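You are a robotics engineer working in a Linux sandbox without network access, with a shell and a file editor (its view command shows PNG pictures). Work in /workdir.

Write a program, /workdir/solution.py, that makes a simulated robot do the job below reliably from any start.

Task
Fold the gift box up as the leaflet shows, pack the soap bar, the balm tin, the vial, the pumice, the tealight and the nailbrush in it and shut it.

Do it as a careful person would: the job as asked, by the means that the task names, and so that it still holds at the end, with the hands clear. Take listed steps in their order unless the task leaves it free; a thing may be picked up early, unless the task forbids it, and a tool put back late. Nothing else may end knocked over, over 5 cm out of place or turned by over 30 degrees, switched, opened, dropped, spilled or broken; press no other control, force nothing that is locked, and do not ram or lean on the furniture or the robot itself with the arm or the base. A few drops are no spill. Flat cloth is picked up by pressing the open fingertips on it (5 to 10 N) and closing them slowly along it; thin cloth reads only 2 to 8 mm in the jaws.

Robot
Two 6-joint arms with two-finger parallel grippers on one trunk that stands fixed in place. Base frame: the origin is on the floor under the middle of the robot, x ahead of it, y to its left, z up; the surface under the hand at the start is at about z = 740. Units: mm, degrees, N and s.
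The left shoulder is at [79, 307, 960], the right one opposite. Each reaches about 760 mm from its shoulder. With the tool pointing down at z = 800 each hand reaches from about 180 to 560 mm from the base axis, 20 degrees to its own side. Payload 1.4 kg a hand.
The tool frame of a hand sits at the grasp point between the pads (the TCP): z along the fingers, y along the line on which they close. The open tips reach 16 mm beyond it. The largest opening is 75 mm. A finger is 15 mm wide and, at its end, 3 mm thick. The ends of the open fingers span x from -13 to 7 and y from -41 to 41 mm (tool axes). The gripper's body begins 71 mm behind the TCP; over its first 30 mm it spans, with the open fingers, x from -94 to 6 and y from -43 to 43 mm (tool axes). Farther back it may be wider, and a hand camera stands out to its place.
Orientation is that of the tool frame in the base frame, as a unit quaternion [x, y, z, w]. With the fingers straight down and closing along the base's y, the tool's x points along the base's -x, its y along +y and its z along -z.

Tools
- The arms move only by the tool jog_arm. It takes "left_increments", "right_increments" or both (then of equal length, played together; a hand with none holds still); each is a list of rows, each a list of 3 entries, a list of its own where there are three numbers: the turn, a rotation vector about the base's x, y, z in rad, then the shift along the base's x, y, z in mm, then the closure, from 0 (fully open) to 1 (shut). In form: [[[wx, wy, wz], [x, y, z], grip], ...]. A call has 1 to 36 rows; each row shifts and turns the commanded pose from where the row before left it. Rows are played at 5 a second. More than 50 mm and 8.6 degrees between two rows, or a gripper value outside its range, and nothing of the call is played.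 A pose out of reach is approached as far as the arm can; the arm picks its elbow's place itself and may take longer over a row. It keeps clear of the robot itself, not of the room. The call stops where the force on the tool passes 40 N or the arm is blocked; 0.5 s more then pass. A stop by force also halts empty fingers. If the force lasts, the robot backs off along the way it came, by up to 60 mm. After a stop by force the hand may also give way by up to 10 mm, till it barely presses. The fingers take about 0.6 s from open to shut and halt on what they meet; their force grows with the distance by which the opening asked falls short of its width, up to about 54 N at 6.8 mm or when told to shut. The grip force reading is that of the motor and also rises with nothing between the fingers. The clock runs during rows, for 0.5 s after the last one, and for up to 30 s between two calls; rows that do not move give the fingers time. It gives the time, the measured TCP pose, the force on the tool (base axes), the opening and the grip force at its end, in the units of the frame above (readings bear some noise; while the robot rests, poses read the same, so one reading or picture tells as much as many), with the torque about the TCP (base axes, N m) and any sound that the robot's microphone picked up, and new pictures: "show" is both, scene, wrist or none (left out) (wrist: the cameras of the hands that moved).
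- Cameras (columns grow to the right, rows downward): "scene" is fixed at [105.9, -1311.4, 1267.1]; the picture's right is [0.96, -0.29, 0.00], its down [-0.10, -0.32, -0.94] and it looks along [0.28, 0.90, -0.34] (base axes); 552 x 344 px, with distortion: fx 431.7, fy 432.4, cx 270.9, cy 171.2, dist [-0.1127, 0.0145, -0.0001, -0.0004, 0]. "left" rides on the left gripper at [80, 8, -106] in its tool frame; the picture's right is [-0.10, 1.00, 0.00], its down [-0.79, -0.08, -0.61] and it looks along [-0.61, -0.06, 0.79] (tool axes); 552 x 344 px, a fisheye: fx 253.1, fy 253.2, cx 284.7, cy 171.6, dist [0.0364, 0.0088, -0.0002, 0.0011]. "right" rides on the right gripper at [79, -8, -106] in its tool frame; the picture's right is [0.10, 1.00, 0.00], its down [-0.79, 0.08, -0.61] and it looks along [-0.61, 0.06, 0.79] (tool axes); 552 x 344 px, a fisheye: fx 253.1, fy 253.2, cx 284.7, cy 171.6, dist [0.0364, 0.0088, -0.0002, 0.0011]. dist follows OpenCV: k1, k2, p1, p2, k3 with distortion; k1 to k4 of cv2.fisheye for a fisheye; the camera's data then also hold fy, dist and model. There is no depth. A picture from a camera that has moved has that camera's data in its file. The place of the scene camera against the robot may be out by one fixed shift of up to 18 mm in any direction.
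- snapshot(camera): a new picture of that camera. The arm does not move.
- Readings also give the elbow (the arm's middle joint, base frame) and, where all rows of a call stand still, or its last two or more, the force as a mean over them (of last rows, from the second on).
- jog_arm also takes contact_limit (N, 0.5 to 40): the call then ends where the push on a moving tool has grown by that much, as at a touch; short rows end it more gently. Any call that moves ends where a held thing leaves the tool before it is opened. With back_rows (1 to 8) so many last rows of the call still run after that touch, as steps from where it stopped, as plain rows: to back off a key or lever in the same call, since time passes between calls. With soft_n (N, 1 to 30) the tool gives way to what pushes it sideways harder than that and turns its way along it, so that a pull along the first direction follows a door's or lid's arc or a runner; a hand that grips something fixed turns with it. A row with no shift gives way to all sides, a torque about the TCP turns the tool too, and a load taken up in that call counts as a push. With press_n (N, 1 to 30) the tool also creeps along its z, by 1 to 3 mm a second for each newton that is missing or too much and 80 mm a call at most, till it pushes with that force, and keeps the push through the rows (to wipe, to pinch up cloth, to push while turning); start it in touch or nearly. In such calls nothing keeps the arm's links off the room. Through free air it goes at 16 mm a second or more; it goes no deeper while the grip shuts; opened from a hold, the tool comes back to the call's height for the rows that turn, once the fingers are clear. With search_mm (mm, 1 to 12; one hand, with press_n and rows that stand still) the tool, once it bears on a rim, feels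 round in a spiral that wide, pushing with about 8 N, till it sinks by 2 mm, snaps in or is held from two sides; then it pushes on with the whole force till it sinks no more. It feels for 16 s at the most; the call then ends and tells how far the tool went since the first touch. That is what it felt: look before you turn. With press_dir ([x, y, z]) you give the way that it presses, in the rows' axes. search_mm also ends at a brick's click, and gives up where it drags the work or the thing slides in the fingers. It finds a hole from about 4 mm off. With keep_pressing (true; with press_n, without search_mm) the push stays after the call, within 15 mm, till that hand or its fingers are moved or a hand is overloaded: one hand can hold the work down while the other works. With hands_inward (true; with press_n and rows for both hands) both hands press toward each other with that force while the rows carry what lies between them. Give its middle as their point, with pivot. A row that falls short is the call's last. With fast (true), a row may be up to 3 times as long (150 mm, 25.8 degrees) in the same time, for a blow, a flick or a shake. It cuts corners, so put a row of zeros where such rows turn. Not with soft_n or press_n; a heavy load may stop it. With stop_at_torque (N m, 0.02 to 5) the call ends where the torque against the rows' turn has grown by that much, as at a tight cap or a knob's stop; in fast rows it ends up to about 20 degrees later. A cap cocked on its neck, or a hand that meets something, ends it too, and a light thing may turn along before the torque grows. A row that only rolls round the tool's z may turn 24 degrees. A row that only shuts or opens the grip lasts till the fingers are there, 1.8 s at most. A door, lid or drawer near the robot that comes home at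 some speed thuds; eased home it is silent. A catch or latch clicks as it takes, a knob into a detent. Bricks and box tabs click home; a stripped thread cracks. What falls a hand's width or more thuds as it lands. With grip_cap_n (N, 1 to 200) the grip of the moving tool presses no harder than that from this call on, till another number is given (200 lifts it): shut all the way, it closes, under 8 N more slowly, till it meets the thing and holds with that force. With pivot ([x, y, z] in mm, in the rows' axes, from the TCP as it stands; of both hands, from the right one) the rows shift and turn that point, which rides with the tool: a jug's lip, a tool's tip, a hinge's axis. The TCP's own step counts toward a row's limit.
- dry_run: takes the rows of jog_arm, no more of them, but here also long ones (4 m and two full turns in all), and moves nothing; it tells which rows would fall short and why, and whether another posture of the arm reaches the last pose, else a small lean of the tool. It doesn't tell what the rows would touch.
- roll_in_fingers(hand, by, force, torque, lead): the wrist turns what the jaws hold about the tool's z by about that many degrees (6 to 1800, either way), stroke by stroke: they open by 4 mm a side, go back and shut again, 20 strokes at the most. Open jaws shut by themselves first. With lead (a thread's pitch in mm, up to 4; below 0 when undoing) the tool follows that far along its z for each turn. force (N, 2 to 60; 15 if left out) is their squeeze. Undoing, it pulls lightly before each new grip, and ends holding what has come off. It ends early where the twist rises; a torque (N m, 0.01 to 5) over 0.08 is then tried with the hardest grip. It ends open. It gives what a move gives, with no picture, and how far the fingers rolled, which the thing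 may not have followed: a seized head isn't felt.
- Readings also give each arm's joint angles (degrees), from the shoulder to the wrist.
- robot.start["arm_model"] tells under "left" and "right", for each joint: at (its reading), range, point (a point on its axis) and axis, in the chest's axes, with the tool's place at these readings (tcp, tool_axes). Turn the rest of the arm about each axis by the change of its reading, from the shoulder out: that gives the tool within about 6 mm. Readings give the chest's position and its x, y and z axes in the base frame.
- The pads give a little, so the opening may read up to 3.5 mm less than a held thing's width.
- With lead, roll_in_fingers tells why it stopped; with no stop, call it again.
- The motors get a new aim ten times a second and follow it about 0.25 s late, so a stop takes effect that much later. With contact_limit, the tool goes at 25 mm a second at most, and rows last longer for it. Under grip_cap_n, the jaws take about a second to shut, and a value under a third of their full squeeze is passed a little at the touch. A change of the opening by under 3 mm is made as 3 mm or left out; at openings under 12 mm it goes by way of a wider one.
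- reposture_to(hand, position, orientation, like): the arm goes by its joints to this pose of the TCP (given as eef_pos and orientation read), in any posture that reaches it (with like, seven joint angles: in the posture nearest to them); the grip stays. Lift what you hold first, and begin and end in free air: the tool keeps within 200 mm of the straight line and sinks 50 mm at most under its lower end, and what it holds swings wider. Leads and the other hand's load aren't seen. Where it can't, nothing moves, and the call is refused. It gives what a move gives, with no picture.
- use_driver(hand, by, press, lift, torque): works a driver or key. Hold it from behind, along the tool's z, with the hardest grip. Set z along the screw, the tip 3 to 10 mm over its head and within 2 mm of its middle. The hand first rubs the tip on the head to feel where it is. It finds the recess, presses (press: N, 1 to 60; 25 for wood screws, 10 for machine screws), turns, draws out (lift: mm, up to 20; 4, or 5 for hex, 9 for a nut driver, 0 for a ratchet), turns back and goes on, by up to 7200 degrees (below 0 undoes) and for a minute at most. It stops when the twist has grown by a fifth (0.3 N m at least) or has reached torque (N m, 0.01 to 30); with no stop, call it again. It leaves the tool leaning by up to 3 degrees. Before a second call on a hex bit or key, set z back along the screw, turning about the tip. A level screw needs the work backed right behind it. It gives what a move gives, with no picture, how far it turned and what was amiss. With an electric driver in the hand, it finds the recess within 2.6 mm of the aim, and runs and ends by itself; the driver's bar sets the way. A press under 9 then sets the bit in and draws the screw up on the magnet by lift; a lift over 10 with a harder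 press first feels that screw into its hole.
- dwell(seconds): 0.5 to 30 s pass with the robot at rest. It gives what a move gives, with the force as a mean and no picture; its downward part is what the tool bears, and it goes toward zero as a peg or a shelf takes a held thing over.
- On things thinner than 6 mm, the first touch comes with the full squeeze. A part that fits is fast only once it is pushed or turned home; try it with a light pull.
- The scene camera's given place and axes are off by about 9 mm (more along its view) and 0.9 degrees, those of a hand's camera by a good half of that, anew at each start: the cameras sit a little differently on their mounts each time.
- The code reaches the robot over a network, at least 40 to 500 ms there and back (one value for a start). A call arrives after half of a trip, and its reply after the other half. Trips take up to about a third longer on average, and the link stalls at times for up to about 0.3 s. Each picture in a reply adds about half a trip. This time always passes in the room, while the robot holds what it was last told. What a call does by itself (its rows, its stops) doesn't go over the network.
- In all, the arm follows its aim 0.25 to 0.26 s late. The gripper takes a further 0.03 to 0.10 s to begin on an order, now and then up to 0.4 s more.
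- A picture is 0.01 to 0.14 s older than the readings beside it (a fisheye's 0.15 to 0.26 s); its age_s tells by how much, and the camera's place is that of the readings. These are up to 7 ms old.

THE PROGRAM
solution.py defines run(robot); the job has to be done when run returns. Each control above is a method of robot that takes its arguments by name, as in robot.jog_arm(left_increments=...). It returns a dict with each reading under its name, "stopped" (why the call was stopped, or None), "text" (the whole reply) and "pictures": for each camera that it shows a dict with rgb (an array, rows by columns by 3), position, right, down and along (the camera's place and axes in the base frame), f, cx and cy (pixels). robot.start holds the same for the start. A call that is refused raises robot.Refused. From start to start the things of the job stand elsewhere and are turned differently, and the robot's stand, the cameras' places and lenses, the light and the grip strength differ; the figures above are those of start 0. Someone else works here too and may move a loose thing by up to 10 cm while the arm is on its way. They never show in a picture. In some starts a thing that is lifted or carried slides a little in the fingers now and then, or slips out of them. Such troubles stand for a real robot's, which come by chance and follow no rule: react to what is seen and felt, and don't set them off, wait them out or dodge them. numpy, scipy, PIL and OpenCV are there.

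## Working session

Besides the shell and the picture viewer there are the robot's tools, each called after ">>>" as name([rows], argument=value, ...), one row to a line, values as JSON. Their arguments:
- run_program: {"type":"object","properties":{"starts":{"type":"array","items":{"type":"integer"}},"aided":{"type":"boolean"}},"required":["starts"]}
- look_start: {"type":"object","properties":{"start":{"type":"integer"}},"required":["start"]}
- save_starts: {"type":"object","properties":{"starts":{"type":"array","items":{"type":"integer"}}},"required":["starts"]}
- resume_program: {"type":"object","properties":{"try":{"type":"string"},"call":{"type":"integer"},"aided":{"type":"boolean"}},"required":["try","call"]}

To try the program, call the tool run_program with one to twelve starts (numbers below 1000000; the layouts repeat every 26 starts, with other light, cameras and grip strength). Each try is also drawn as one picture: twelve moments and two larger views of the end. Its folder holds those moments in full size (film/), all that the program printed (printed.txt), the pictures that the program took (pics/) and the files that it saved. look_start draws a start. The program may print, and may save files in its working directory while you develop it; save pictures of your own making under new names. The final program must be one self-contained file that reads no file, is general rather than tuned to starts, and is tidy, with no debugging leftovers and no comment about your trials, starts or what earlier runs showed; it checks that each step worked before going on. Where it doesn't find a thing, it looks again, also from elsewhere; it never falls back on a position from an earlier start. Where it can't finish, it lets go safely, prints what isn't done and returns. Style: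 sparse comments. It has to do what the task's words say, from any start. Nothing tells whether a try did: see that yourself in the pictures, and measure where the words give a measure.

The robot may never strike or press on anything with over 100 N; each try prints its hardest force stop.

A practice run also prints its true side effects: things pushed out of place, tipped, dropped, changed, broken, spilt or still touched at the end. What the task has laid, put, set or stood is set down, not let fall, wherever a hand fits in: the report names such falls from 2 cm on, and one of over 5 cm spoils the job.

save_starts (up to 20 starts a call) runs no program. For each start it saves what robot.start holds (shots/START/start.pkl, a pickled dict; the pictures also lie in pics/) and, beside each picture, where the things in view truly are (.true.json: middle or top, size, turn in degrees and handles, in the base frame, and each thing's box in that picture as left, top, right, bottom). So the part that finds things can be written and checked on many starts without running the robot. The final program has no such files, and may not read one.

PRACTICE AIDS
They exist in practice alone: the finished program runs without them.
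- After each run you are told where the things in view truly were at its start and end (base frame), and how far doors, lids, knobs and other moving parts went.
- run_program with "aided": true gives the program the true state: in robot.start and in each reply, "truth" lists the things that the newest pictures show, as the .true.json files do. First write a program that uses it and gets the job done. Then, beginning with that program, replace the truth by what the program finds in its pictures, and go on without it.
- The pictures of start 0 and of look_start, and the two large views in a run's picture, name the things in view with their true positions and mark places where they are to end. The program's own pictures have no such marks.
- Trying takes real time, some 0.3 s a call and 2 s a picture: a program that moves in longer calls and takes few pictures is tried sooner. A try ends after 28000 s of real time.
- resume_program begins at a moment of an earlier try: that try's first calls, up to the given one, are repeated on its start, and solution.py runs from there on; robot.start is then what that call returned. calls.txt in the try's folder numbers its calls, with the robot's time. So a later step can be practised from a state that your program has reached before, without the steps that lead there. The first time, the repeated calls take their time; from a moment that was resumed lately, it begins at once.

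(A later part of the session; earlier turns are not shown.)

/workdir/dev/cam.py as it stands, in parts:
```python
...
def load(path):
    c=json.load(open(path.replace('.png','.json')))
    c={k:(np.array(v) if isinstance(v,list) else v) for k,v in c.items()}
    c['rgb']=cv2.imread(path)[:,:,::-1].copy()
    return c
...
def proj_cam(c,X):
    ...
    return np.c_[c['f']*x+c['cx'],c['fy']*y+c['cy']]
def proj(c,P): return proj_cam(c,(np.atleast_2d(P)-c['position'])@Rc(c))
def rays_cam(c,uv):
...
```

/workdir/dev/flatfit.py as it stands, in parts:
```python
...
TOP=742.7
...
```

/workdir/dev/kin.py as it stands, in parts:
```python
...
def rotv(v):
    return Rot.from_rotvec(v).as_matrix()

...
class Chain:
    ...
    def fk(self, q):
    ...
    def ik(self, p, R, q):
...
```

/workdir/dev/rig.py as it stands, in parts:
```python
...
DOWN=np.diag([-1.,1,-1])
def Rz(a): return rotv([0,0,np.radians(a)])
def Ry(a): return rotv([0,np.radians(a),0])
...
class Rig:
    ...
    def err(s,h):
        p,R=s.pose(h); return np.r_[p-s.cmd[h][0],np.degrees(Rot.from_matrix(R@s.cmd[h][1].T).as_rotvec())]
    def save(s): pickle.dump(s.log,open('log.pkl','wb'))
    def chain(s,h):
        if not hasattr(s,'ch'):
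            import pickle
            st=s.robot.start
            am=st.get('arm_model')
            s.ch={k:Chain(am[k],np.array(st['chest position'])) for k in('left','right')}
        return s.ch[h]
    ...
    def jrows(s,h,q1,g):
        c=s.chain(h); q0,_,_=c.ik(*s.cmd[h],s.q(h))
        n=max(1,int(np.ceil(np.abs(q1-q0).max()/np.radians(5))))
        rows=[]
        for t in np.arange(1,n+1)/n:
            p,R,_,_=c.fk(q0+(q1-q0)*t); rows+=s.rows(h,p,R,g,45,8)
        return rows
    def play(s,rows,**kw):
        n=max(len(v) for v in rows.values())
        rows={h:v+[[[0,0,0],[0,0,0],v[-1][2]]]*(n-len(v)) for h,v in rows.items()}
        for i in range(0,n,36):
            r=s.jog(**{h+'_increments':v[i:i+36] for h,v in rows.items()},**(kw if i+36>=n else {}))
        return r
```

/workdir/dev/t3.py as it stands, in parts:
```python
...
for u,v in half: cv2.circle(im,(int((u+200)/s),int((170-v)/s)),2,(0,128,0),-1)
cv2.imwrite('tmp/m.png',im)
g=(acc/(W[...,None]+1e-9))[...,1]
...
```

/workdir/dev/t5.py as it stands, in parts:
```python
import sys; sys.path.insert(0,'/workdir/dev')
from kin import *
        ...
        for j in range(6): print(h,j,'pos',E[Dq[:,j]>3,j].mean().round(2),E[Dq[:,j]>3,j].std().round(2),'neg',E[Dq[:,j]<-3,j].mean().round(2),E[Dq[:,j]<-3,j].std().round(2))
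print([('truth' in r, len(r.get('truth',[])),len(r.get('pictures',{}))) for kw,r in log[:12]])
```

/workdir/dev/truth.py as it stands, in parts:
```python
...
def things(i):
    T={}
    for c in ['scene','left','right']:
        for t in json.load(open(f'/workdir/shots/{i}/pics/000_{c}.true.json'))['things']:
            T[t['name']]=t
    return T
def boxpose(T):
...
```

>>> run_program(starts=[1])

```text
start 1: the program ran to its end; ended at 27 s after 13 calls; force stops 0; side effects: none; picture: runs/007_start1/film.png
truly, at the start (base frame, mm): gift box middle [362.0, -56.0, 741.0], turned -97.0 degrees; soap bar middle [357.0, 182.0, 757.0], turned -96.0 degrees; gift box inside top [364.0, -56.0, 743.0], turned -97.0 degrees; balm tin middle [440.0, 167.0, 757.0], turned -110.0 degrees; vial middle [524.0, 151.0, 757.0], turned -103.0 degrees; pumice middle [339.0, -346.0, 757.0], turned 59.0 degrees; tealight middle [418.0, -379.0, 756.0], turned 67.0 degrees; nailbrush middle [496.0, -413.0, 757.0], turned 73.0 degrees; yellow t-shirt middle [492.0, 481.0, 773.0], its own corners (two of the hem, then the upper outer ends) [[507.0, 525.0, 741.0], [512.0, 470.0, 741.0], [511.0, 382.0, 741.0], [441.0, 526.0, 741.0]], the middle of its top edge [490.0, 451.0, 797.0], 19% lying open; muslin middle [504.0, -653.0, 754.0], its own corners [[494.0, -583.0, 741.0], [440.0, -628.0, 741.0], [534.0, -691.0, 767.0], [579.0, -621.0, 741.0]], 22% lying open; brush board middle [418.0, -379.0, 744.0], turned 67.0 degrees; soap board middle [440.0, 167.0, 744.0], turned -100.0 degrees; gift box left front ear middle [276.0, 86.0, 741.0], turned to -0.0 degrees (shut 90.0, open 0.0); gift box left side middle [378.0, 74.0, 741.0], turned to 0.0 degrees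 (shut 90.0, open 0.0)
truly, at the end (base frame, mm): gift box middle [362.0, -56.0, 741.0], turned -97.0 degrees; soap bar middle [357.0, 182.0, 757.0], turned -96.0 degrees; gift box inside top [364.0, -56.0, 743.0], turned -97.0 degrees; balm tin middle [440.0, 167.0, 757.0], turned -110.0 degrees; vial middle [524.0, 151.0, 757.0], turned -103.0 degrees; pumice middle [339.0, -346.0, 757.0], turned 59.0 degrees; tealight middle [418.0, -379.0, 756.0], turned 67.0 degrees; nailbrush middle [496.0, -413.0, 757.0], turned 73.0 degrees; gift box left side middle [378.0, 74.0, 741.0], turned to 0.0 degrees (shut 90.0, open 0.0); gift box left back ear middle [478.0, 62.0, 741.0], turned to 0.0 degrees (shut 90.0, open 0.0); soap board middle [440.0, 167.0, 744.0], turned -100.0 degrees; gift box left front ear middle [276.0, 86.0, 741.0], turned to -0.0 degrees (shut 90.0, open 0.0); gift box back wall middle [463.0, -68.0, 741.0], turned to -0.0 degrees (shut 90.0, open 0.0); gift box right back ear middle [447.0, -198.0, 741.0], turned to 0.0 degrees (shut 90.0, open 0.0); gift box left lid wing middle [575.0, 41.0, 741.0], turned to 0.0 degrees (shut 90.0, open 0.0); gift box right side middle [347.0, -186.0, 741.0], turned to 0.0 degrees (shut 90.0, open 0.0)
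truly, parts that move: gift box left front ear turns from 90 (shut) to 0 (open) degrees: -0 at the start, -0 to -0 on the way, -0 at the end; gift box left side turns from 90 (shut) to 0 (open) degrees: 0 at the start, 0 to 0 on the way, 0 at the end; gift box back wall turns from 90 (shut) to 0 (open) degrees: -0 at the start, -0 to -0 on the way, -0 at the end; gift box right back ear turns from 90 (shut) to 0 (open) degrees: 0 at the start, 0 to 0 on the way, 0 at the end; gift box right side turns from 90 (shut) to 0 (open) degrees: 0 at the start, 0 to 0 on the way, 0 at the end; gift box lid turns from 90 (shut) to 0 (open) degrees: 0 at the start, 0 to 0 on the way, 0 at the end; gift box right lid wing turns from 90 (shut) to 0 (open) degrees: 0 at the start, 0 to 0 on the way, 0 at the end; gift box left back ear turns from 90 (shut) to 0 (open) degrees: 0 at the start, 0 to 0 on the way, 0 at the end
right 0.0004044916105957765 [148.4  74.   60.   14.   88.   93.4]
[] [-0.6  2.9  2.   0.6  0.1  0.5]
left 0.0007953287359336854 [143.   94.   60.3  74.9  66.4  83.5]
[] [ 0.7  0.7  4.1 -0.2 -0.1  0.5]
right 0.0026191941387255975 [146.5  72.8  57.9  13.1  88.  111.5]
[] [-0.4  1.   1.1  0.6 -0.1 -0.4]
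right 0.0026191941387255975 [146.5  72.8  57.9  13.1  88.  111.5]
[] [ 0.2  1.2  0.1  0.2 -0.1 -0.2]
right 0.004060126860017932 [139.9  82.4  74.   19.6  88.   41.1]
[] [ 0.8 -0.1 -2.2 -0.1  0.4 -0.5]
right 0.004060126860017932 [139.9  82.4  74.   19.6  88.   41.1]
[] [-0.3  0.1 -2.6 -0.1  0.3 -0.3]
right 6.278156170374215e-05 [151.9  85.   78.2  21.2  88.   26.9]
[] [-0.9  1.4 -2.  -0.2  0.3  0.4]
```

```bash
cd /workdir; python3 - <<'E'
import sys; sys.path.insert(0,'/workdir/dev')
from cam import *; from kin import *
import pickle
log=pickle.load(open('runs/007_start1/log.pkl','rb'))
ims=[]
for i,(kw,r) in enumerate(log):
    if 'right_eef_pos' in r: last=r
    if 'left' in r.get('pictures',{}):
        c=r['pictures']['left']
        p=np.array(last['right_eef_pos']);R=Rot.from_quat(last['right_orientation']).as_matrix()
        # rectify on the tool plane that faces the camera
        d=R.T@(c['position']-p)
        ax=0 if abs(d[1])>abs(d[0]) else 1
        s=0.5; A,Z=np.meshgrid(np.arange(-120,120,s),np.arange(-170,50,s))
        Q=np.zeros(A.shape+(3,));Q[...,ax]=A;Q[...,2]=Z
        uv=proj(c,Q.reshape(-1,3)@R.T+p).reshape(*A.shape,2).astype(np.float32)
        im=cv2.remap(c['rgb'],uv[...,0],uv[...,1],cv2.INTER_CUBIC)[:,:,::-1]
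        im=(255*(im/255.)**0.6).astype(np.uint8).copy()
        for a in range(-120,120,20): cv2.line(im,(int((a+120)/s),0),(int((a+120)/s),440),(0,200,0) if a else (0,0,255),1)
        for z in range(-160,50,20): cv2.line(im,(0,int((z+170)/s)),(480,int((z+170)/s)),(0,200,0) if z else (0,0,255),1)
        cv2.putText(im,'xy'[ax]+str(d.round()),(3,14),0,0.5,(255,255,255))
        ims.append(im)
cv2.imwrite('tmp/m.png',np.vstack([np.hstack(ims[:3]),np.hstack(ims[3:6])]))
E
```

```text
(no output)
```

View /workdir/tmp/m.png

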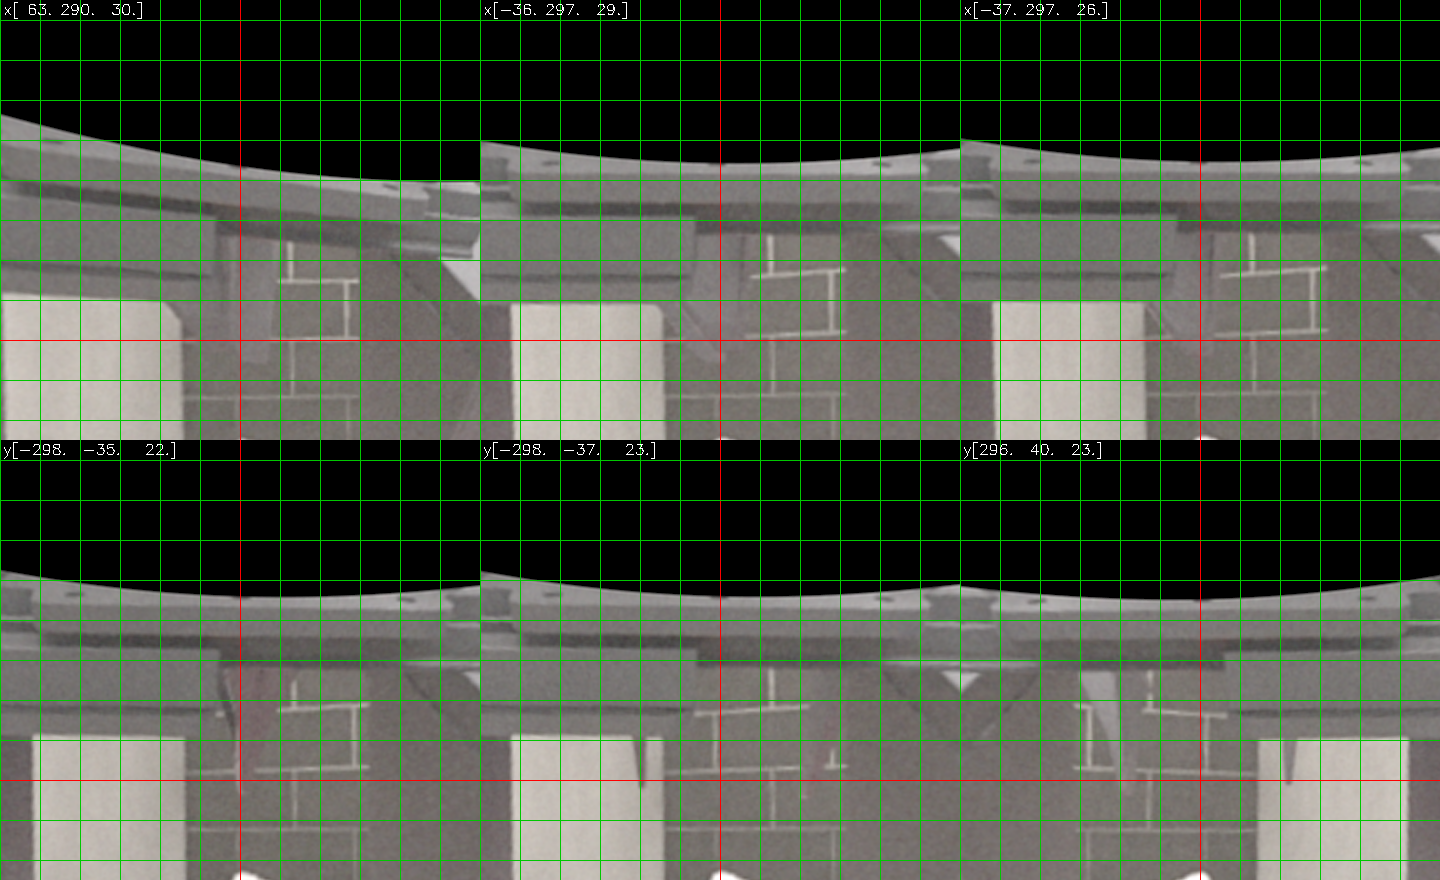

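```bash
cd /workdir; cat > solution.py <<'E'
import sys; sys.path.insert(0,'/workdir/dev')
from rig import *
def run(robot):
    g=Rig(robot)
    def mv(h,p,R,gr,**kw):
        q,e,m=g.chain(h).ik(np.array(p,float),R,np.radians([30,30,80,50,90,0]))
        rows=g.jrows(h,q,gr)+[[[0,0,0],[0,0,0],gr]]*3
        r=g.play({h:rows},**kw); print([k for k in r if 'reach' in k],g.err(h),m)
    def snap(): g.log.append(({},robot.snapshot(camera='left')))
    R0=Rz(38)@Ry(-80)@DOWN; P=[450,10,860]
    mv('right',P,R0,0)
    mv('left',[520,50,925],Rz(0)@Ry(8)@DOWN,0,show='wrist')
    mv('right',P,R0,1); snap()
    mv('right',P,R0@Rz(90),1); snap()
    mv('right',P,R0@Rz(-90),1); snap()
    g.save()
E
cat > dev/t6.py <<'E'
import sys; sys.path.insert(0,'/workdir/dev')
from cam import *; from kin import *
import pickle
log=pickle.load(open(sys.argv[1]+'/log.pkl','rb'))
ims=[]
for i,(kw,r) in enumerate(log):
    if 'right_eef_pos' in r: last=r
    if 'left' in r.get('pictures',{}):
        c=r['pictures']['left']
        p=np.array(last['right_eef_pos']);R=Rot.from_quat(last['right_orientation']).as_matrix()
        d=R.T@(c['position']-p)
        ax=0 if abs(d[1])>abs(d[0]) else 1
        s=1/3; A,Z=np.meshgrid(np.arange(-120,120,s),np.arange(-120,50,s))
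        Q=np.zeros(A.shape+(3,));Q[...,ax]=A;Q[...,2]=Z
        uv=proj(c,Q.reshape(-1,3)@R.T+p).reshape(*A.shape,2).astype(np.float32)
        im=cv2.remap(c['rgb'],uv[...,0],uv[...,1],cv2.INTER_CUBIC)[:,:,::-1]
        im=(255*(im/255.)**0.7).astype(np.uint8).copy()
        for a in range(-120,120,20):
          for z in range(-120,50,20): cv2.circle(im,(int((a+120)/s),int((z+120)/s)),1,(0,200,0) if a and z else (0,0,255),-1)
        cv2.putText(im,'xy'[ax]+str(d.round()),(3,14),0,0.5,(255,255,255))
        ims.append(im)
cv2.imwrite('tmp/m.png',np.vstack([np.hstack(ims[:2]),np.hstack(ims[2:4])]))
E
```

```text
(no output)
```

>>> run_program(starts=[1])

```text
start 1: the program ran to its end; ended at 27 s after 9 calls; force stops 0; side effects: none; picture: runs/008_start1/film.png
truly, at the start (base frame, mm): gift box middle [362.0, -56.0, 741.0], turned -97.0 degrees; soap bar middle [357.0, 182.0, 757.0], turned -96.0 degrees; gift box inside top [364.0, -56.0, 743.0], turned -97.0 degrees; balm tin middle [440.0, 167.0, 757.0], turned -110.0 degrees; vial middle [524.0, 151.0, 757.0], turned -103.0 degrees; pumice middle [339.0, -346.0, 757.0], turned 59.0 degrees; tealight middle [418.0, -379.0, 756.0], turned 67.0 degrees; nailbrush middle [496.0, -413.0, 757.0], turned 73.0 degrees; yellow t-shirt middle [492.0, 481.0, 773.0], its own corners (two of the hem, then the upper outer ends) [[507.0, 525.0, 741.0], [512.0, 470.0, 741.0], [511.0, 382.0, 741.0], [441.0, 526.0, 741.0]], the middle of its top edge [490.0, 451.0, 797.0], 19% lying open; muslin middle [504.0, -653.0, 754.0], its own corners [[494.0, -583.0, 741.0], [440.0, -628.0, 741.0], [534.0, -691.0, 767.0], [579.0, -621.0, 741.0]], 22% lying open; brush board middle [418.0, -379.0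, 744.0], turned 67.0 degrees; soap board middle [440.0, 167.0, 744.0], turned -100.0 degrees; gift box left front ear middle [276.0, 86.0, 741.0], turned to -0.0 degrees (shut 90.0, open 0.0); gift box left side middle [378.0, 74.0, 741.0], turned to 0.0 degrees (shut 90.0, open 0.0)
truly, at the end (base frame, mm): gift box middle [362.0, -56.0, 741.0], turned -97.0 degrees; soap bar middle [357.0, 182.0, 757.0], turned -96.0 degrees; gift box inside top [364.0, -56.0, 743.0], turned -97.0 degrees; balm tin middle [440.0, 167.0, 757.0], turned -110.0 degrees; vial middle [524.0, 151.0, 757.0], turned -103.0 degrees; pumice middle [339.0, -346.0, 757.0], turned 59.0 degrees; tealight middle [418.0, -379.0, 756.0], turned 67.0 degrees; nailbrush middle [496.0, -413.0, 757.0], turned 73.0 degrees; gift box left back ear middle [478.0, 62.0, 741.0], turned to 0.0 degrees (shut 90.0, open 0.0); gift box back wall middle [463.0, -68.0, 741.0], turned to -0.0 degrees (shut 90.0, open 0.0); gift box left side middle [378.0, 74.0, 741.0], turned to 0.0 degrees (shut 90.0, open 0.0); soap board middle [440.0, 167.0, 744.0], turned -100.0 degrees; gift box left lid wing middle [575.0, 41.0, 741.0], turned to 0.0 degrees (shut 90.0, open 0.0); gift box lid middle [558.0, -79.0, 741.0], turned to 0.0 degrees (shut 90.0, open 0.0); gift box left front ear middle [276.0, 86.0, 741.0], turned to -0.0 degrees (shut 90.0, open 0.0); gift box front wall middle [262.0, -44.0, 741.0], turned to -0.0 degrees (shut 90.0, open 0.0)
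truly, parts that move: gift box left front ear turns from 90 (shut) to 0 (open) degrees: -0 at the start, -0 to -0 on the way, -0 at the end; gift box left side turns from 90 (shut) to 0 (open) degrees: 0 at the start, 0 to 0 on the way, 0 at the end; gift box left back ear turns from 90 (shut) to 0 (open) degrees: 0 at the start, 0 to 0 on the way, 0 at the end; gift box back wall turns from 90 (shut) to 0 (open) degrees: -0 at the start, -0 to -0 on the way, -0 at the end; gift box left lid wing turns from 90 (shut) to 0 (open) degrees: 0 at the start, 0 to 0 on the way, 0 at the end; gift box lid turns from 90 (shut) to 0 (open) degrees: 0 at the start, 0 to 0 on the way, 0 at the end; gift box front wall turns from 90 (shut) to 0 (open) degrees: -0 at the start, -0 to -0 on the way, -0 at the end
[] [ 1.3  1.1  1.2  0.  -0.   0.1] [134.3  83.3  39.   17.3  87.3 117.9]
[] [ 0.5  1.1  0.1 -0.2 -1.  -0.3] [147.7  57.7  32.2  -1.5  84.4  92.4]
[] [ 1.1  1.1  0.7 -0.  -0.1  0.1] [134.3  83.3  39.   17.3  87.3 117.9]
[] [ 0.9  1.1  1.7 -0.3 -0.3 -0.4] [141.8  73.2  39.3   7.6  81.3  29.2]
[] [ 1.  -0.3 -1.5  0.4  0.3  0.4] [126.8  73.2  39.5   7.8  79.9  29.4]
```

```bash
cd /workdir; python3 dev/t6.py runs/008_start1
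```

```text
(no output)
```

View /workdir/tmp/m.png

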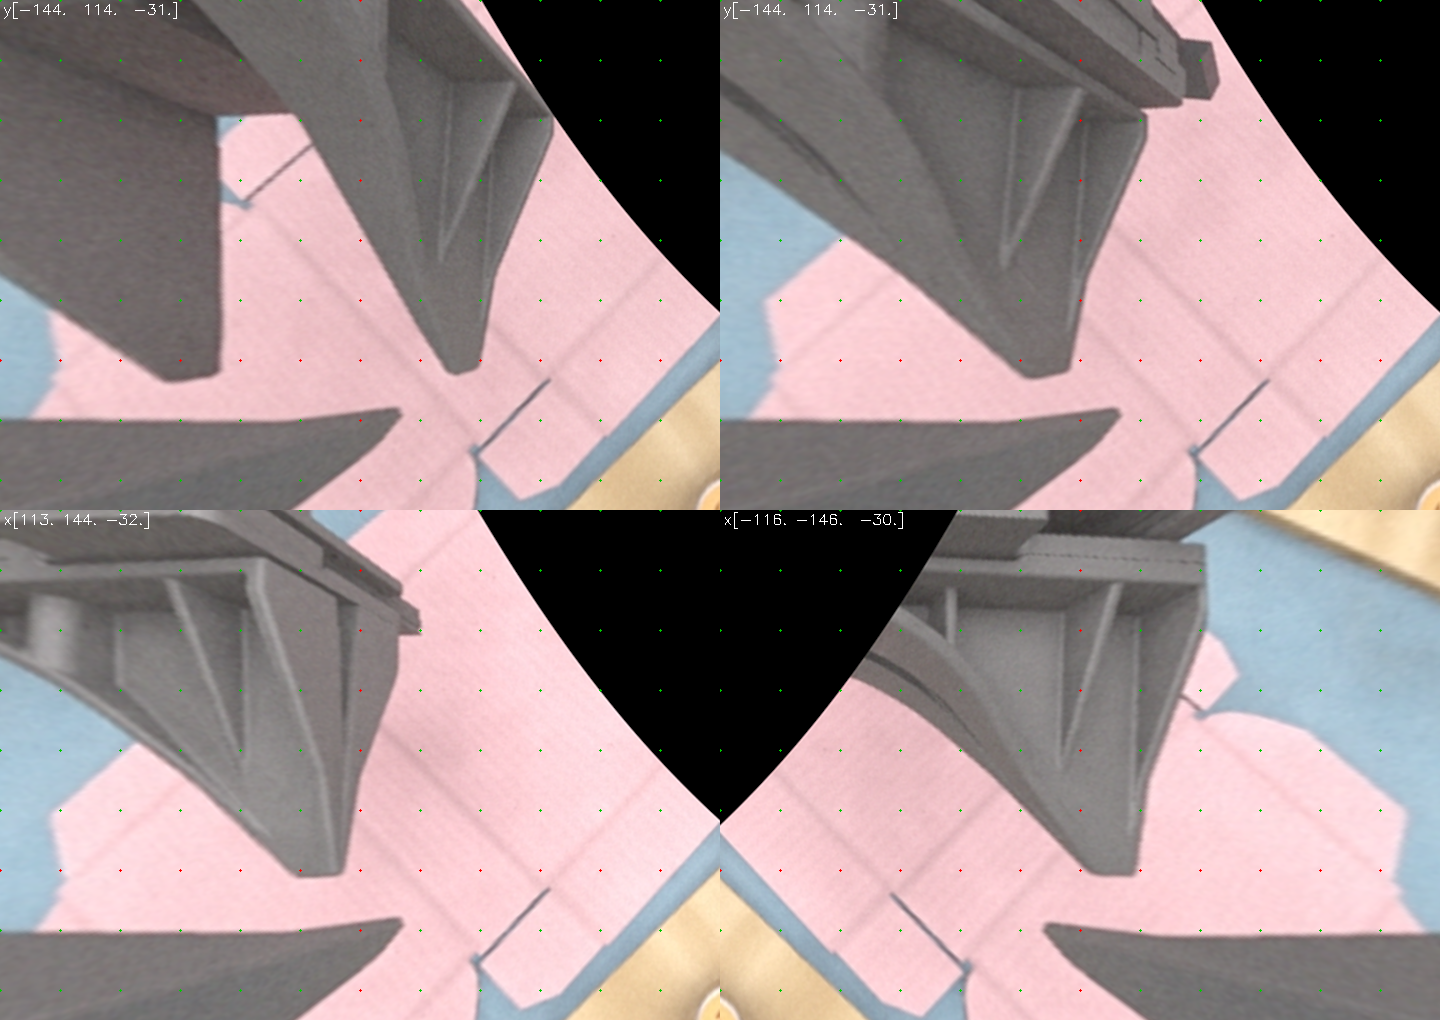

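```bash
cd /workdir; python3 - <<'E'
import sys; sys.path.insert(0,'/workdir/dev')
from cam import *; from kin import *
import pickle
np.set_printoptions(precision=3,suppress=True,linewidth=170)
ims=[]
for i in range(26):
  s=pickle.load(open(f'shots/{i}/start.pkl','rb'))
  for h in('right','left'):
    c=s['pictures'][h]
    p=np.array(s[h+'_eef_pos']);R=Rot.from_quat(s[h+'_orientation']).as_matrix()
    if i<4: print(h,R.T@(c['position']-p),R.T@c['along'],R.T@c['right'],c['f'],c['cx'],c['cy'],s[h+'_grip_width'])
    if i not in(0,1,2,5): continue
    S=4; x0,y0=170,110
    im=cv2.resize(c['rgb'][y0:y0+100,x0:x0+205,::-1],None,fx=S,fy=S,interpolation=cv2.INTER_CUBIC)
    for sg in(1,-1):
        P=np.array([(7,sg*(40.5+0.16*32),-16),(7,sg*40.5,16),(7,sg*37.5,16),(-8,sg*37.5,16),(-8-.95*40,sg*37.5,-24)])
        uv=(proj(c,P@R.T+p)+.5-[x0,y0])*S
        cv2.polylines(im,[uv.astype(np.int32)],False,(0,255,0),1)
    ims.append(im)
cv2.imwrite('tmp/m.png',cv2.resize(np.vstack([np.hstack(ims[i:i+2]) for i in (0,2,4,6)]),None,fx=.75,fy=.75))
E
```

```text
right [  80.256   -7.59  -107.393] [-0.608  0.06   0.792] [0.098 0.995 0.   ] 253.1 284.7 171.6 75.0
left [  79.534    9.41  -106.096] [-0.608 -0.06   0.792] [-0.098  0.995 -0.   ] 253.1 284.7 171.6 75.0
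right [  80.319   -7.42  -106.639] [-0.61   0.059  0.79 ] [0.097 0.995 0.001] 253.1 284.7 171.6 74.9
left [  79.323    8.937 -106.327] [-0.611 -0.06   0.789] [-0.097  0.995 -0.   ] 253.1 284.7 171.6 74.9
right [  79.261   -7.44  -106.845] [-0.609  0.06   0.791] [0.099 0.995 0.   ] 253.1 284.7 171.6 74.9
left [  78.334    7.97  -106.615] [-0.609 -0.059  0.791] [-0.097  0.995 -0.   ] 253.1 284.7 171.6 74.9
right [  79.084   -8.398 -106.652] [-0.61   0.058  0.79 ] [0.097 0.995 0.001] 253.1 284.7 171.6 74.9
left [  80.356    6.62  -106.246] [-0.611 -0.061  0.79 ] [-0.099  0.995  0.001] 253.1 284.7 171.6 74.9
```

View /workdir/tmp/m.png

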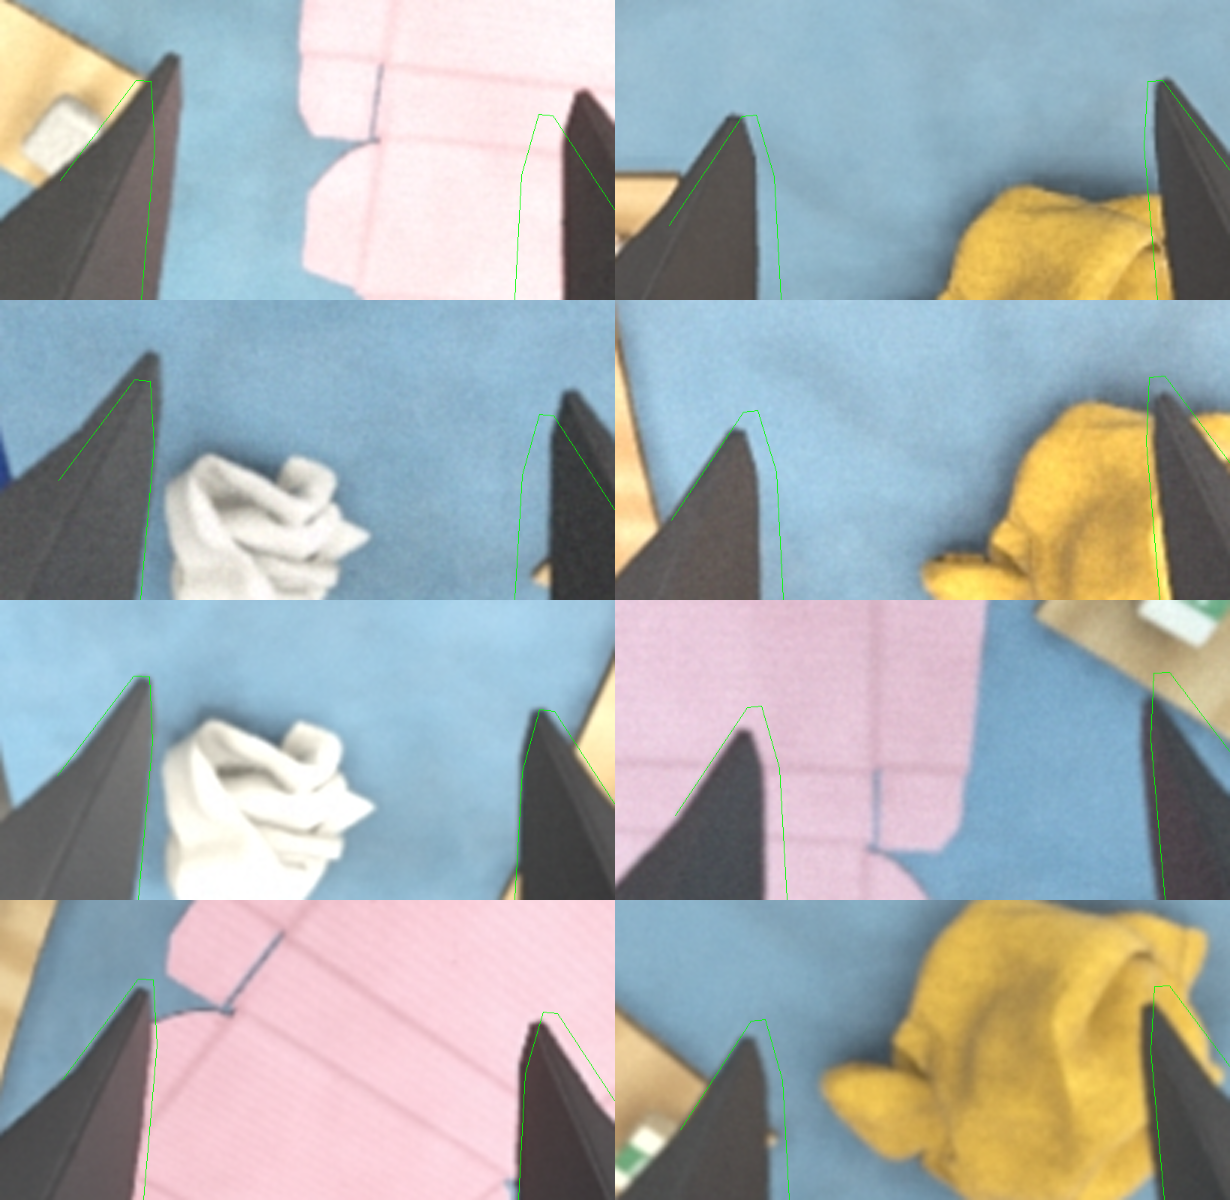

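```bash
cd /workdir; cat > dev/t7.py <<'E'
import sys; sys.path.insert(0,'/workdir/dev')
from cam import *; from kin import *
from scipy.ndimage import map_coordinates
from scipy.optimize import least_squares
import pickle
np.set_printoptions(precision=2,suppress=True,linewidth=170)
def samp(img,uv): return map_coordinates(img,[uv[...,1],uv[...,0]],order=1,mode='nearest')
def mount(h):
    sg=1 if h=='left' else -1
    al=np.array([-0.6093,-sg*0.0596,0.7907]); rt=np.array([-sg*0.0975,0.9952,0]); al/=np.linalg.norm(al); rt-=al*(al@rt); rt/=np.linalg.norm(rt)
    return np.array([79.7,sg*7.8,-106.5]),np.array([rt,np.cross(al,rt),al]).T
def segs(z):
    return [((7,39.5+z[0],14),(7,45.6+z[1],-14),9),((7,38.3,16+z[2]),(7,38.9,16+z[2]),1),((3,37.5+z[3],16),(-6,37.5+z[3],16),3),((-11,37.5+z[4],13),(-40,37.5+z[5],-17),8),((7,49+z[6],-24),(7,63+z[7],-55),8)]
def pts(z):
    P=[];T=[];S=[]
    for sg in(1,-1):
        for k,(a,b,n) in enumerate(segs(z)):
            a=np.array(a)*[1,sg,1];b=np.array(b)*[1,sg,1]
            P+=list(a+np.linspace(0,1,n)[:,None]*(b-a) if n>1 else [(a+b)/2]); T+=[(b-a)/np.linalg.norm(b-a)]*n; S+=[sg*(1 if k in(0,4) else -1 if k==1 else 1)]*n
    return np.array(P),np.array(T),np.array(S)
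def pr(c,h,x,P):
    p,R=mount(h); return proj_cam(c,(P-p-x[3:])@(rotv(np.radians(x[:3]))@R))
def match(c,h,x,z,W):
    P,T,S=pts(z); uv=pr(c,h,x,P); t=pr(c,h,x,P+T)-uv; t/=np.linalg.norm(t,axis=1)[:,None]
    n=np.c_[-t[:,1],t[:,0]]
    ctr=pr(c,h,x,np.c_[np.full(len(P),2),np.sign(P[:,1])*(40.5+(16-P[:,2])*.05),P[:,2]-8]); 
    tipm=(abs(T[:,1])>.9)
    sgn=np.sign(P[:,1]); outer=(P[:,0]==7)&~tipm
    want=np.where(tipm[:,None],[0,-1],np.c_[np.where(outer,sgn,-sgn),np.zeros(len(P))])
    n*=np.sign((n*want).sum(1))[:,None]
    s=np.arange(-W-3,W+3.01,.5); v=samp(c['v'],uv[:,None]+s[None,:,None]*n[:,None])
    g=v[:,8:-4]-v[:,4:-8]; sc=np.where((v[:,:-12]<120)&(v[:,12:]>v[:,:-12]+35),g,0)
    j=sc.argmax(1);i=np.arange(len(j));jj=np.clip(j,1,g.shape[1]-2)
    a,b,cc=g[i,jj-1],g[i,jj],g[i,jj+1]
    d=s[6:-6][jj]+.5*np.clip(.5*(a-cc)/(a-2*b+cc-1e-6),-1,1)
    return uv+d[:,None]*n,n,(sc[i,j]>15)&(j==jj)
D=[]
for i in range(26):
  s=pickle.load(open(f'shots/{i}/start.pkl','rb'))
  for h in('right','left'):
    c=s['pictures'][h]; c['v']=c['rgb'].max(2).astype(np.float32); D.append([c,h,np.zeros(6),None])
z=np.zeros(8); sig=np.array([.35]*3+[3.5]*3)
for it,W in enumerate((14,10,6,3,3,3,3,2,2)):
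    for d in D:
        c,h,x,_=d; m,n,ok=match(c,h,x,z,W); d[3]=(m,n,ok)
        P=pts(z)[0]
        d[2]=least_squares(lambda x:np.r_[((pr(c,h,x,P)-m)*n).sum(1)[ok]/max(.4,W/6),x/sig],x,loss='soft_l1').x
    if it>1:
        def res(y):
            P=pts(y[:8])[0]
            return np.concatenate([((pr(d[0],d[1],d[2]-np.mean([e[2] for e in D],0),P)-d[3][0])*d[3][1]).sum(1)[d[3][2]] for d in D])
        f=least_squares(res,z,loss='soft_l1',f_scale=.4); z=f.x
        mu=np.mean([e[2] for e in D],0)
        for d in D: d[2]=d[2]-mu
        print(z,np.median(abs(f.fun)),mu)
X=np.array([d[2] for d in D]); print(X[::2].mean(0),X[1::2].mean(0),X.std(0),abs(X).max(0)); print(X[:4]); print([int(d[3][2].sum()) for d in D])
E
time python3 dev/t7.py
```

```text
[ 0.99  0.43 -1.07  0.84  1.22  3.13  1.53 -0.59] 0.5232323409825006 [-0.03  0.14  0.01 -2.62 -0.14  5.17]
[ 1.08  0.25 -1.56  0.76  1.15  2.98  1.37  0.05] 0.24331689836592624 [-0.03  0.39 -0.04 -0.54 -0.25 -0.86]
[ 1.09  0.23 -1.49  0.76  1.15  2.98  1.34  0.09] 0.238767951160134 [-0.05  0.02 -0.05 -0.02 -0.3  -0.05]
[ 1.09  0.23 -1.5   0.76  1.15  2.97  1.34  0.09] 0.2418114767099454 [-0.05  0.02 -0.05 -0.03 -0.3  -0.01]
[ 1.09  0.23 -1.5   0.76  1.15  2.97  1.34  0.09] 0.2414018630980314 [-0.05  0.02 -0.05 -0.03 -0.3  -0.02]
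[ 1.08  0.22 -1.51  0.76  1.15  2.97  1.32  0.09] 0.24038443147490096 [-0.05  0.03 -0.06 -0.04 -0.33 -0.04]
[ 1.08  0.22 -1.5   0.76  1.15  2.98  1.32  0.09] 0.24005352733224541 [-0.06  0.03 -0.06 -0.04 -0.34 -0.04]
[ 0.21  0.09  0.33 -0.48  0.09 -0.13] [-0.21 -0.09 -0.33  0.48 -0.09  0.13] [0.35 0.24 0.44 4.87 2.48 4.83] [ 1.11  0.59  1.18 11.8   5.9  10.88]
[[ 0.38  0.16  0.58 -5.25 -4.3  -2.68]
 [ 0.11 -0.27 -0.25 -3.39  1.86  5.63]
 [ 0.6   0.4   0.23 -7.18 -0.84 -0.72]
 [-0.2   0.02 -0.29 -1.29  1.29  5.95]]
[52, 58, 56, 55, 56, 56, 57, 56, 55, 57, 57, 56, 53, 56, 53, 57, 55, 57, 56, 57, 57, 57, 56, 57, 57, 56, 57, 57, 56, 57, 57, 57, 54, 55, 57, 57, 57, 57, 56, 56, 57, 57, 57, 57, 57, 57, 56, 57, 56, 57, 57, 56]
real	0m7.877s
user	0m9.756s
sys	0m0.160s
```

```bash
cd /workdir; cat > dev/t8.py <<'E'
import sys; sys.path.insert(0,'/workdir/dev')
from flatfit import *; from truth import *; from rig import Rz
import pickle
from scipy.optimize import least_squares
np.set_printoptions(precision=2,suppress=True,linewidth=170)
out=pickle.load(open('tmp/fits1.pkl','rb'))
s=pickle.load(open('shots/1/start.pkl','rb'))
ctr,a=boxpose(things(1)); B=Rz(np.degrees(a)); b=np.r_[ctr,TOP]
def mount(h):
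    sg=1 if h=='left' else -1
    al=np.array([-0.6093,-sg*0.0596,0.7907]); rt=np.array([-sg*0.0975,0.9952,0]); al/=np.linalg.norm(al); rt-=al*(al@rt); rt/=np.linalg.norm(rt)
    return np.array([79.7,sg*7.8,-106.5]),np.array([rt,np.cross(al,rt),al]).T
M0={'right':[0.6,0.4,0.23,-7.18,-0.84,-0.72],'left':[-0.2,0.02,-0.29,-1.29,1.29,5.95]}
def grav(p,R,pts,axs):
    ms=[(1,(pts[1]+pts[2])/2,1.4),(2,(pts[2]+pts[3])/2,1.0),(3,pts[4],0.45),(4,pts[5],0.4),(5,p+R@[-40,0,-85],0.7)]
    return np.array([sum(m*9.81e-3*np.cross(c-pts[j],[0,0,-1])@axs[j] for k,c,m in ms if k>=j) for j in range(6)])
for h in('right','left'):
    ch=Chain(s['arm_model'][h],np.array(s['chest position']))
    D=[];qp=None
    for o in out:
        if o['h']!=h: continue
        r=o['r']; q=np.radians(r[h+'_joint angles'])[ch.use]
        pp,RR,pts,axs=ch.fk(q)
        Rt=B@o['R'].T; pt=b-Rt@(o['t']/1.005)-B@[0.4,0,0]
        D.append((q,pt,Rt,grav(pp,RR,pts,axs),np.sign(q-qp) if qp is not None else np.zeros(6))); qp=q
    mp,mR=mount(h)
    def res(x):
        E=[]
        for q,pt,Rt,tau,sg in D:
            dq=np.radians(x[:6]+x[12:18]*tau+x[24:30]*sg+x[30:36]*(q-[0,.6,1.6,.5,1.57,0]))
            pp,RR,_,_=ch.fk(q+dq)
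            Q2=rotv(np.radians(x[18:21])); RR=Q2@RR; pp=Q2@(pp-b)+b+x[21:24]
            Rm=rotv(np.radians(x[6:9]))@mR; pm=mp+x[9:12]
            Rtool=Rt@Rm.T; ptool=pt-Rtool@pm
            E.append(np.r_[ptool+Rtool@[0,0,16]-pp-RR@[0,0,16],np.degrees(Rot.from_matrix(Rtool@RR.T).as_rotvec())*4])
        return np.array(E)
    x0=np.zeros(36); x0[6:12]=M0[h]
    for name,sig in(('off+base',[3]*6+[.3]*3+[.7]*3+[.001]*6+[2]*3+[10]*3+[.001]*12),('+comp',[3]*6+[.3]*3+[.7]*3+[.5]*6+[2]*3+[10]*3+[.001]*12),('+dir',[3]*6+[.3]*3+[.7]*3+[.5]*6+[2]*3+[10]*3+[.3]*6+[.001]*6),('+gain',[3]*6+[.3]*3+[.7]*3+[.5]*6+[2]*3+[10]*3+[.3]*6+[1]*6)):
        f=least_squares(lambda x:np.r_[res(x).ravel(),(x-x0)/sig],x0,loss='soft_l1',x_scale=np.array(sig),max_nfev=15)
        E=res(f.x); print(h,name,'med',np.median(abs(E),0)*1.48/[1,1,1,4,4,4],'max',abs(E).max(0)/[1,1,1,4,4,4]);print('   off',f.x[:6],'cam',f.x[6:12],'comp',f.x[12:18],'\n   base',f.x[18:24],'dir',f.x[24:30],'gain',f.x[30:])
    E=res(x0); print('raw',E.mean(0),E.std(0))
E
time python3 dev/t8.py
```

```text
right off+base med [1.36 0.85 0.52 0.15 0.17 0.27] max [4.72 3.11 4.01 0.42 0.86 1.01]
   off [ 0.07  1.07  0.12 -4.78 -0.41  2.3 ] cam [ 0.35  0.45  0.23 -8.07 -0.76 -0.03] comp [-0.  0.  0.  0.  0. -0.] 
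   base [ -0.53  -0.83  -0.4  -14.35  -4.92   7.3 ] dir [-0.  0.  0. -0. -0. -0.] gain [-0.  0. -0. -0. -0. -0.]
right +comp med [1.28 0.75 0.39 0.17 0.15 0.27] max [4.11 3.79 3.97 0.42 0.92 0.98]
   off [ 0.11  0.64 -0.38 -4.46 -0.38  2.32] cam [ 0.35  0.41  0.25 -8.14 -0.8   0.29] comp [-0.    0.03  0.08  0.21  0.16 -0.01] 
   base [ -0.43  -0.94  -0.41 -13.5   -4.56   6.3 ] dir [-0. -0.  0. -0. -0. -0.] gain [-0.  0. -0.  0. -0. -0.]
right +dir med [0.85 0.44 0.33 0.16 0.17 0.15] max [4.16 4.03 4.24 0.45 0.82 1.09]
   off [ 0.09  0.82 -0.7  -4.27 -0.38  2.29] cam [ 0.35  0.38  0.28 -8.26 -0.87 -0.34] comp [-0.    0.03  0.08  0.21  0.16 -0.02] 
   base [ -0.41  -0.95  -0.4  -14.07  -4.81   5.32] dir [-0.12 -0.01  0.01 -0.02 -0.08 -0.03] gain [-0.  0. -0.  0. -0.  0.]
right +gain med [0.9  0.45 0.35 0.17 0.16 0.12] max [4.06 4.14 4.13 0.45 0.82 1.08]
   off [ 0.12  1.01 -0.49 -4.49 -0.4   2.3 ] cam [ 0.35  0.37  0.28 -8.32 -0.87 -0.37] comp [ 0.    0.02  0.06  0.33  0.07 -0.01] 
   base [ -0.39  -1.01  -0.4  -13.74  -4.66   6.39] dir [-0.12  0.    0.02 -0.02 -0.08 -0.08] gain [-0.04 -0.09 -0.13  0.07 -0.12  0.06]
raw [ -3.15   8.13   0.5    9.42 -12.61  -9.36] [3.85 2.39 3.82 3.83 3.22 1.52]
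left off+base med [0.95 0.82 0.48 0.13 0.07 0.19] max [2.75 1.89 1.53 0.23 0.38 0.45]
   off [-0.48  0.36  0.3   0.15 -0.68 -2.37] cam [-0.06  0.11 -0.25 -2.27  1.18  6.65] comp [-0.  0.  0.  0.  0.  0.] 
   base [ 0.64 -0.46 -0.54  3.17 -0.11  0.27] dir [-0.  0. -0. -0. -0. -0.] gain [-0.  0. -0. -0. -0. -0.]
left +comp med [0.98 0.75 0.47 0.11 0.08 0.2 ] max [2.84 1.8  1.29 0.26 0.33 0.45]
   off [-0.48 -0.2   0.3   0.33 -0.68 -2.34] cam [-0.06  0.09 -0.22 -2.36  1.11  6.76] comp [-0.    0.04  0.01  0.2   0.32  0.02] 
   base [ 0.45 -0.64 -0.54  4.35 -1.28  0.18] dir [-0. -0.  0. -0. -0. -0.] gain [-0.  0. -0. -0. -0. -0.]
left +dir med [0.91 0.71 0.56 0.13 0.06 0.1 ] max [2.4  1.25 0.92 0.24 0.28 0.3 ]
   off [-0.47  0.21 -0.03  0.33 -0.64 -2.35] cam [-0.05  0.07 -0.22 -2.69  1.11  6.41] comp [ 0.    0.03  0.03  0.18  0.21 -0.  ] 
   base [ 0.41 -0.66 -0.54  3.87 -0.89  1.  ] dir [-0.11 -0.02 -0.02 -0.02 -0.07 -0.04] gain [-0.  0. -0. -0. -0.  0.]
left +gain med [0.99 0.57 0.51 0.12 0.07 0.11] max [2.34 1.28 0.86 0.24 0.29 0.29]
   off [-0.36  0.83 -0.56  0.44 -0.64 -2.35] cam [-0.04  0.06 -0.22 -2.77  1.1   6.23] comp [ 0.   -0.02  0.13  0.02  0.05 -0.01] 
   base [ 0.39 -0.68 -0.54  3.74 -0.96  1.38] dir [-0.09 -0.02 -0.01 -0.01 -0.07 -0.05] gain [-0.16  0.24 -0.06 -0.2  -0.17  0.02]
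raw [ 2.78  1.99 -4.26  4.62  0.94 -9.6 ] [1.51 1.51 1.2  2.88 2.41 1.02]
real	0m32.454s
user	0m32.451s
sys	0m0.148s
```

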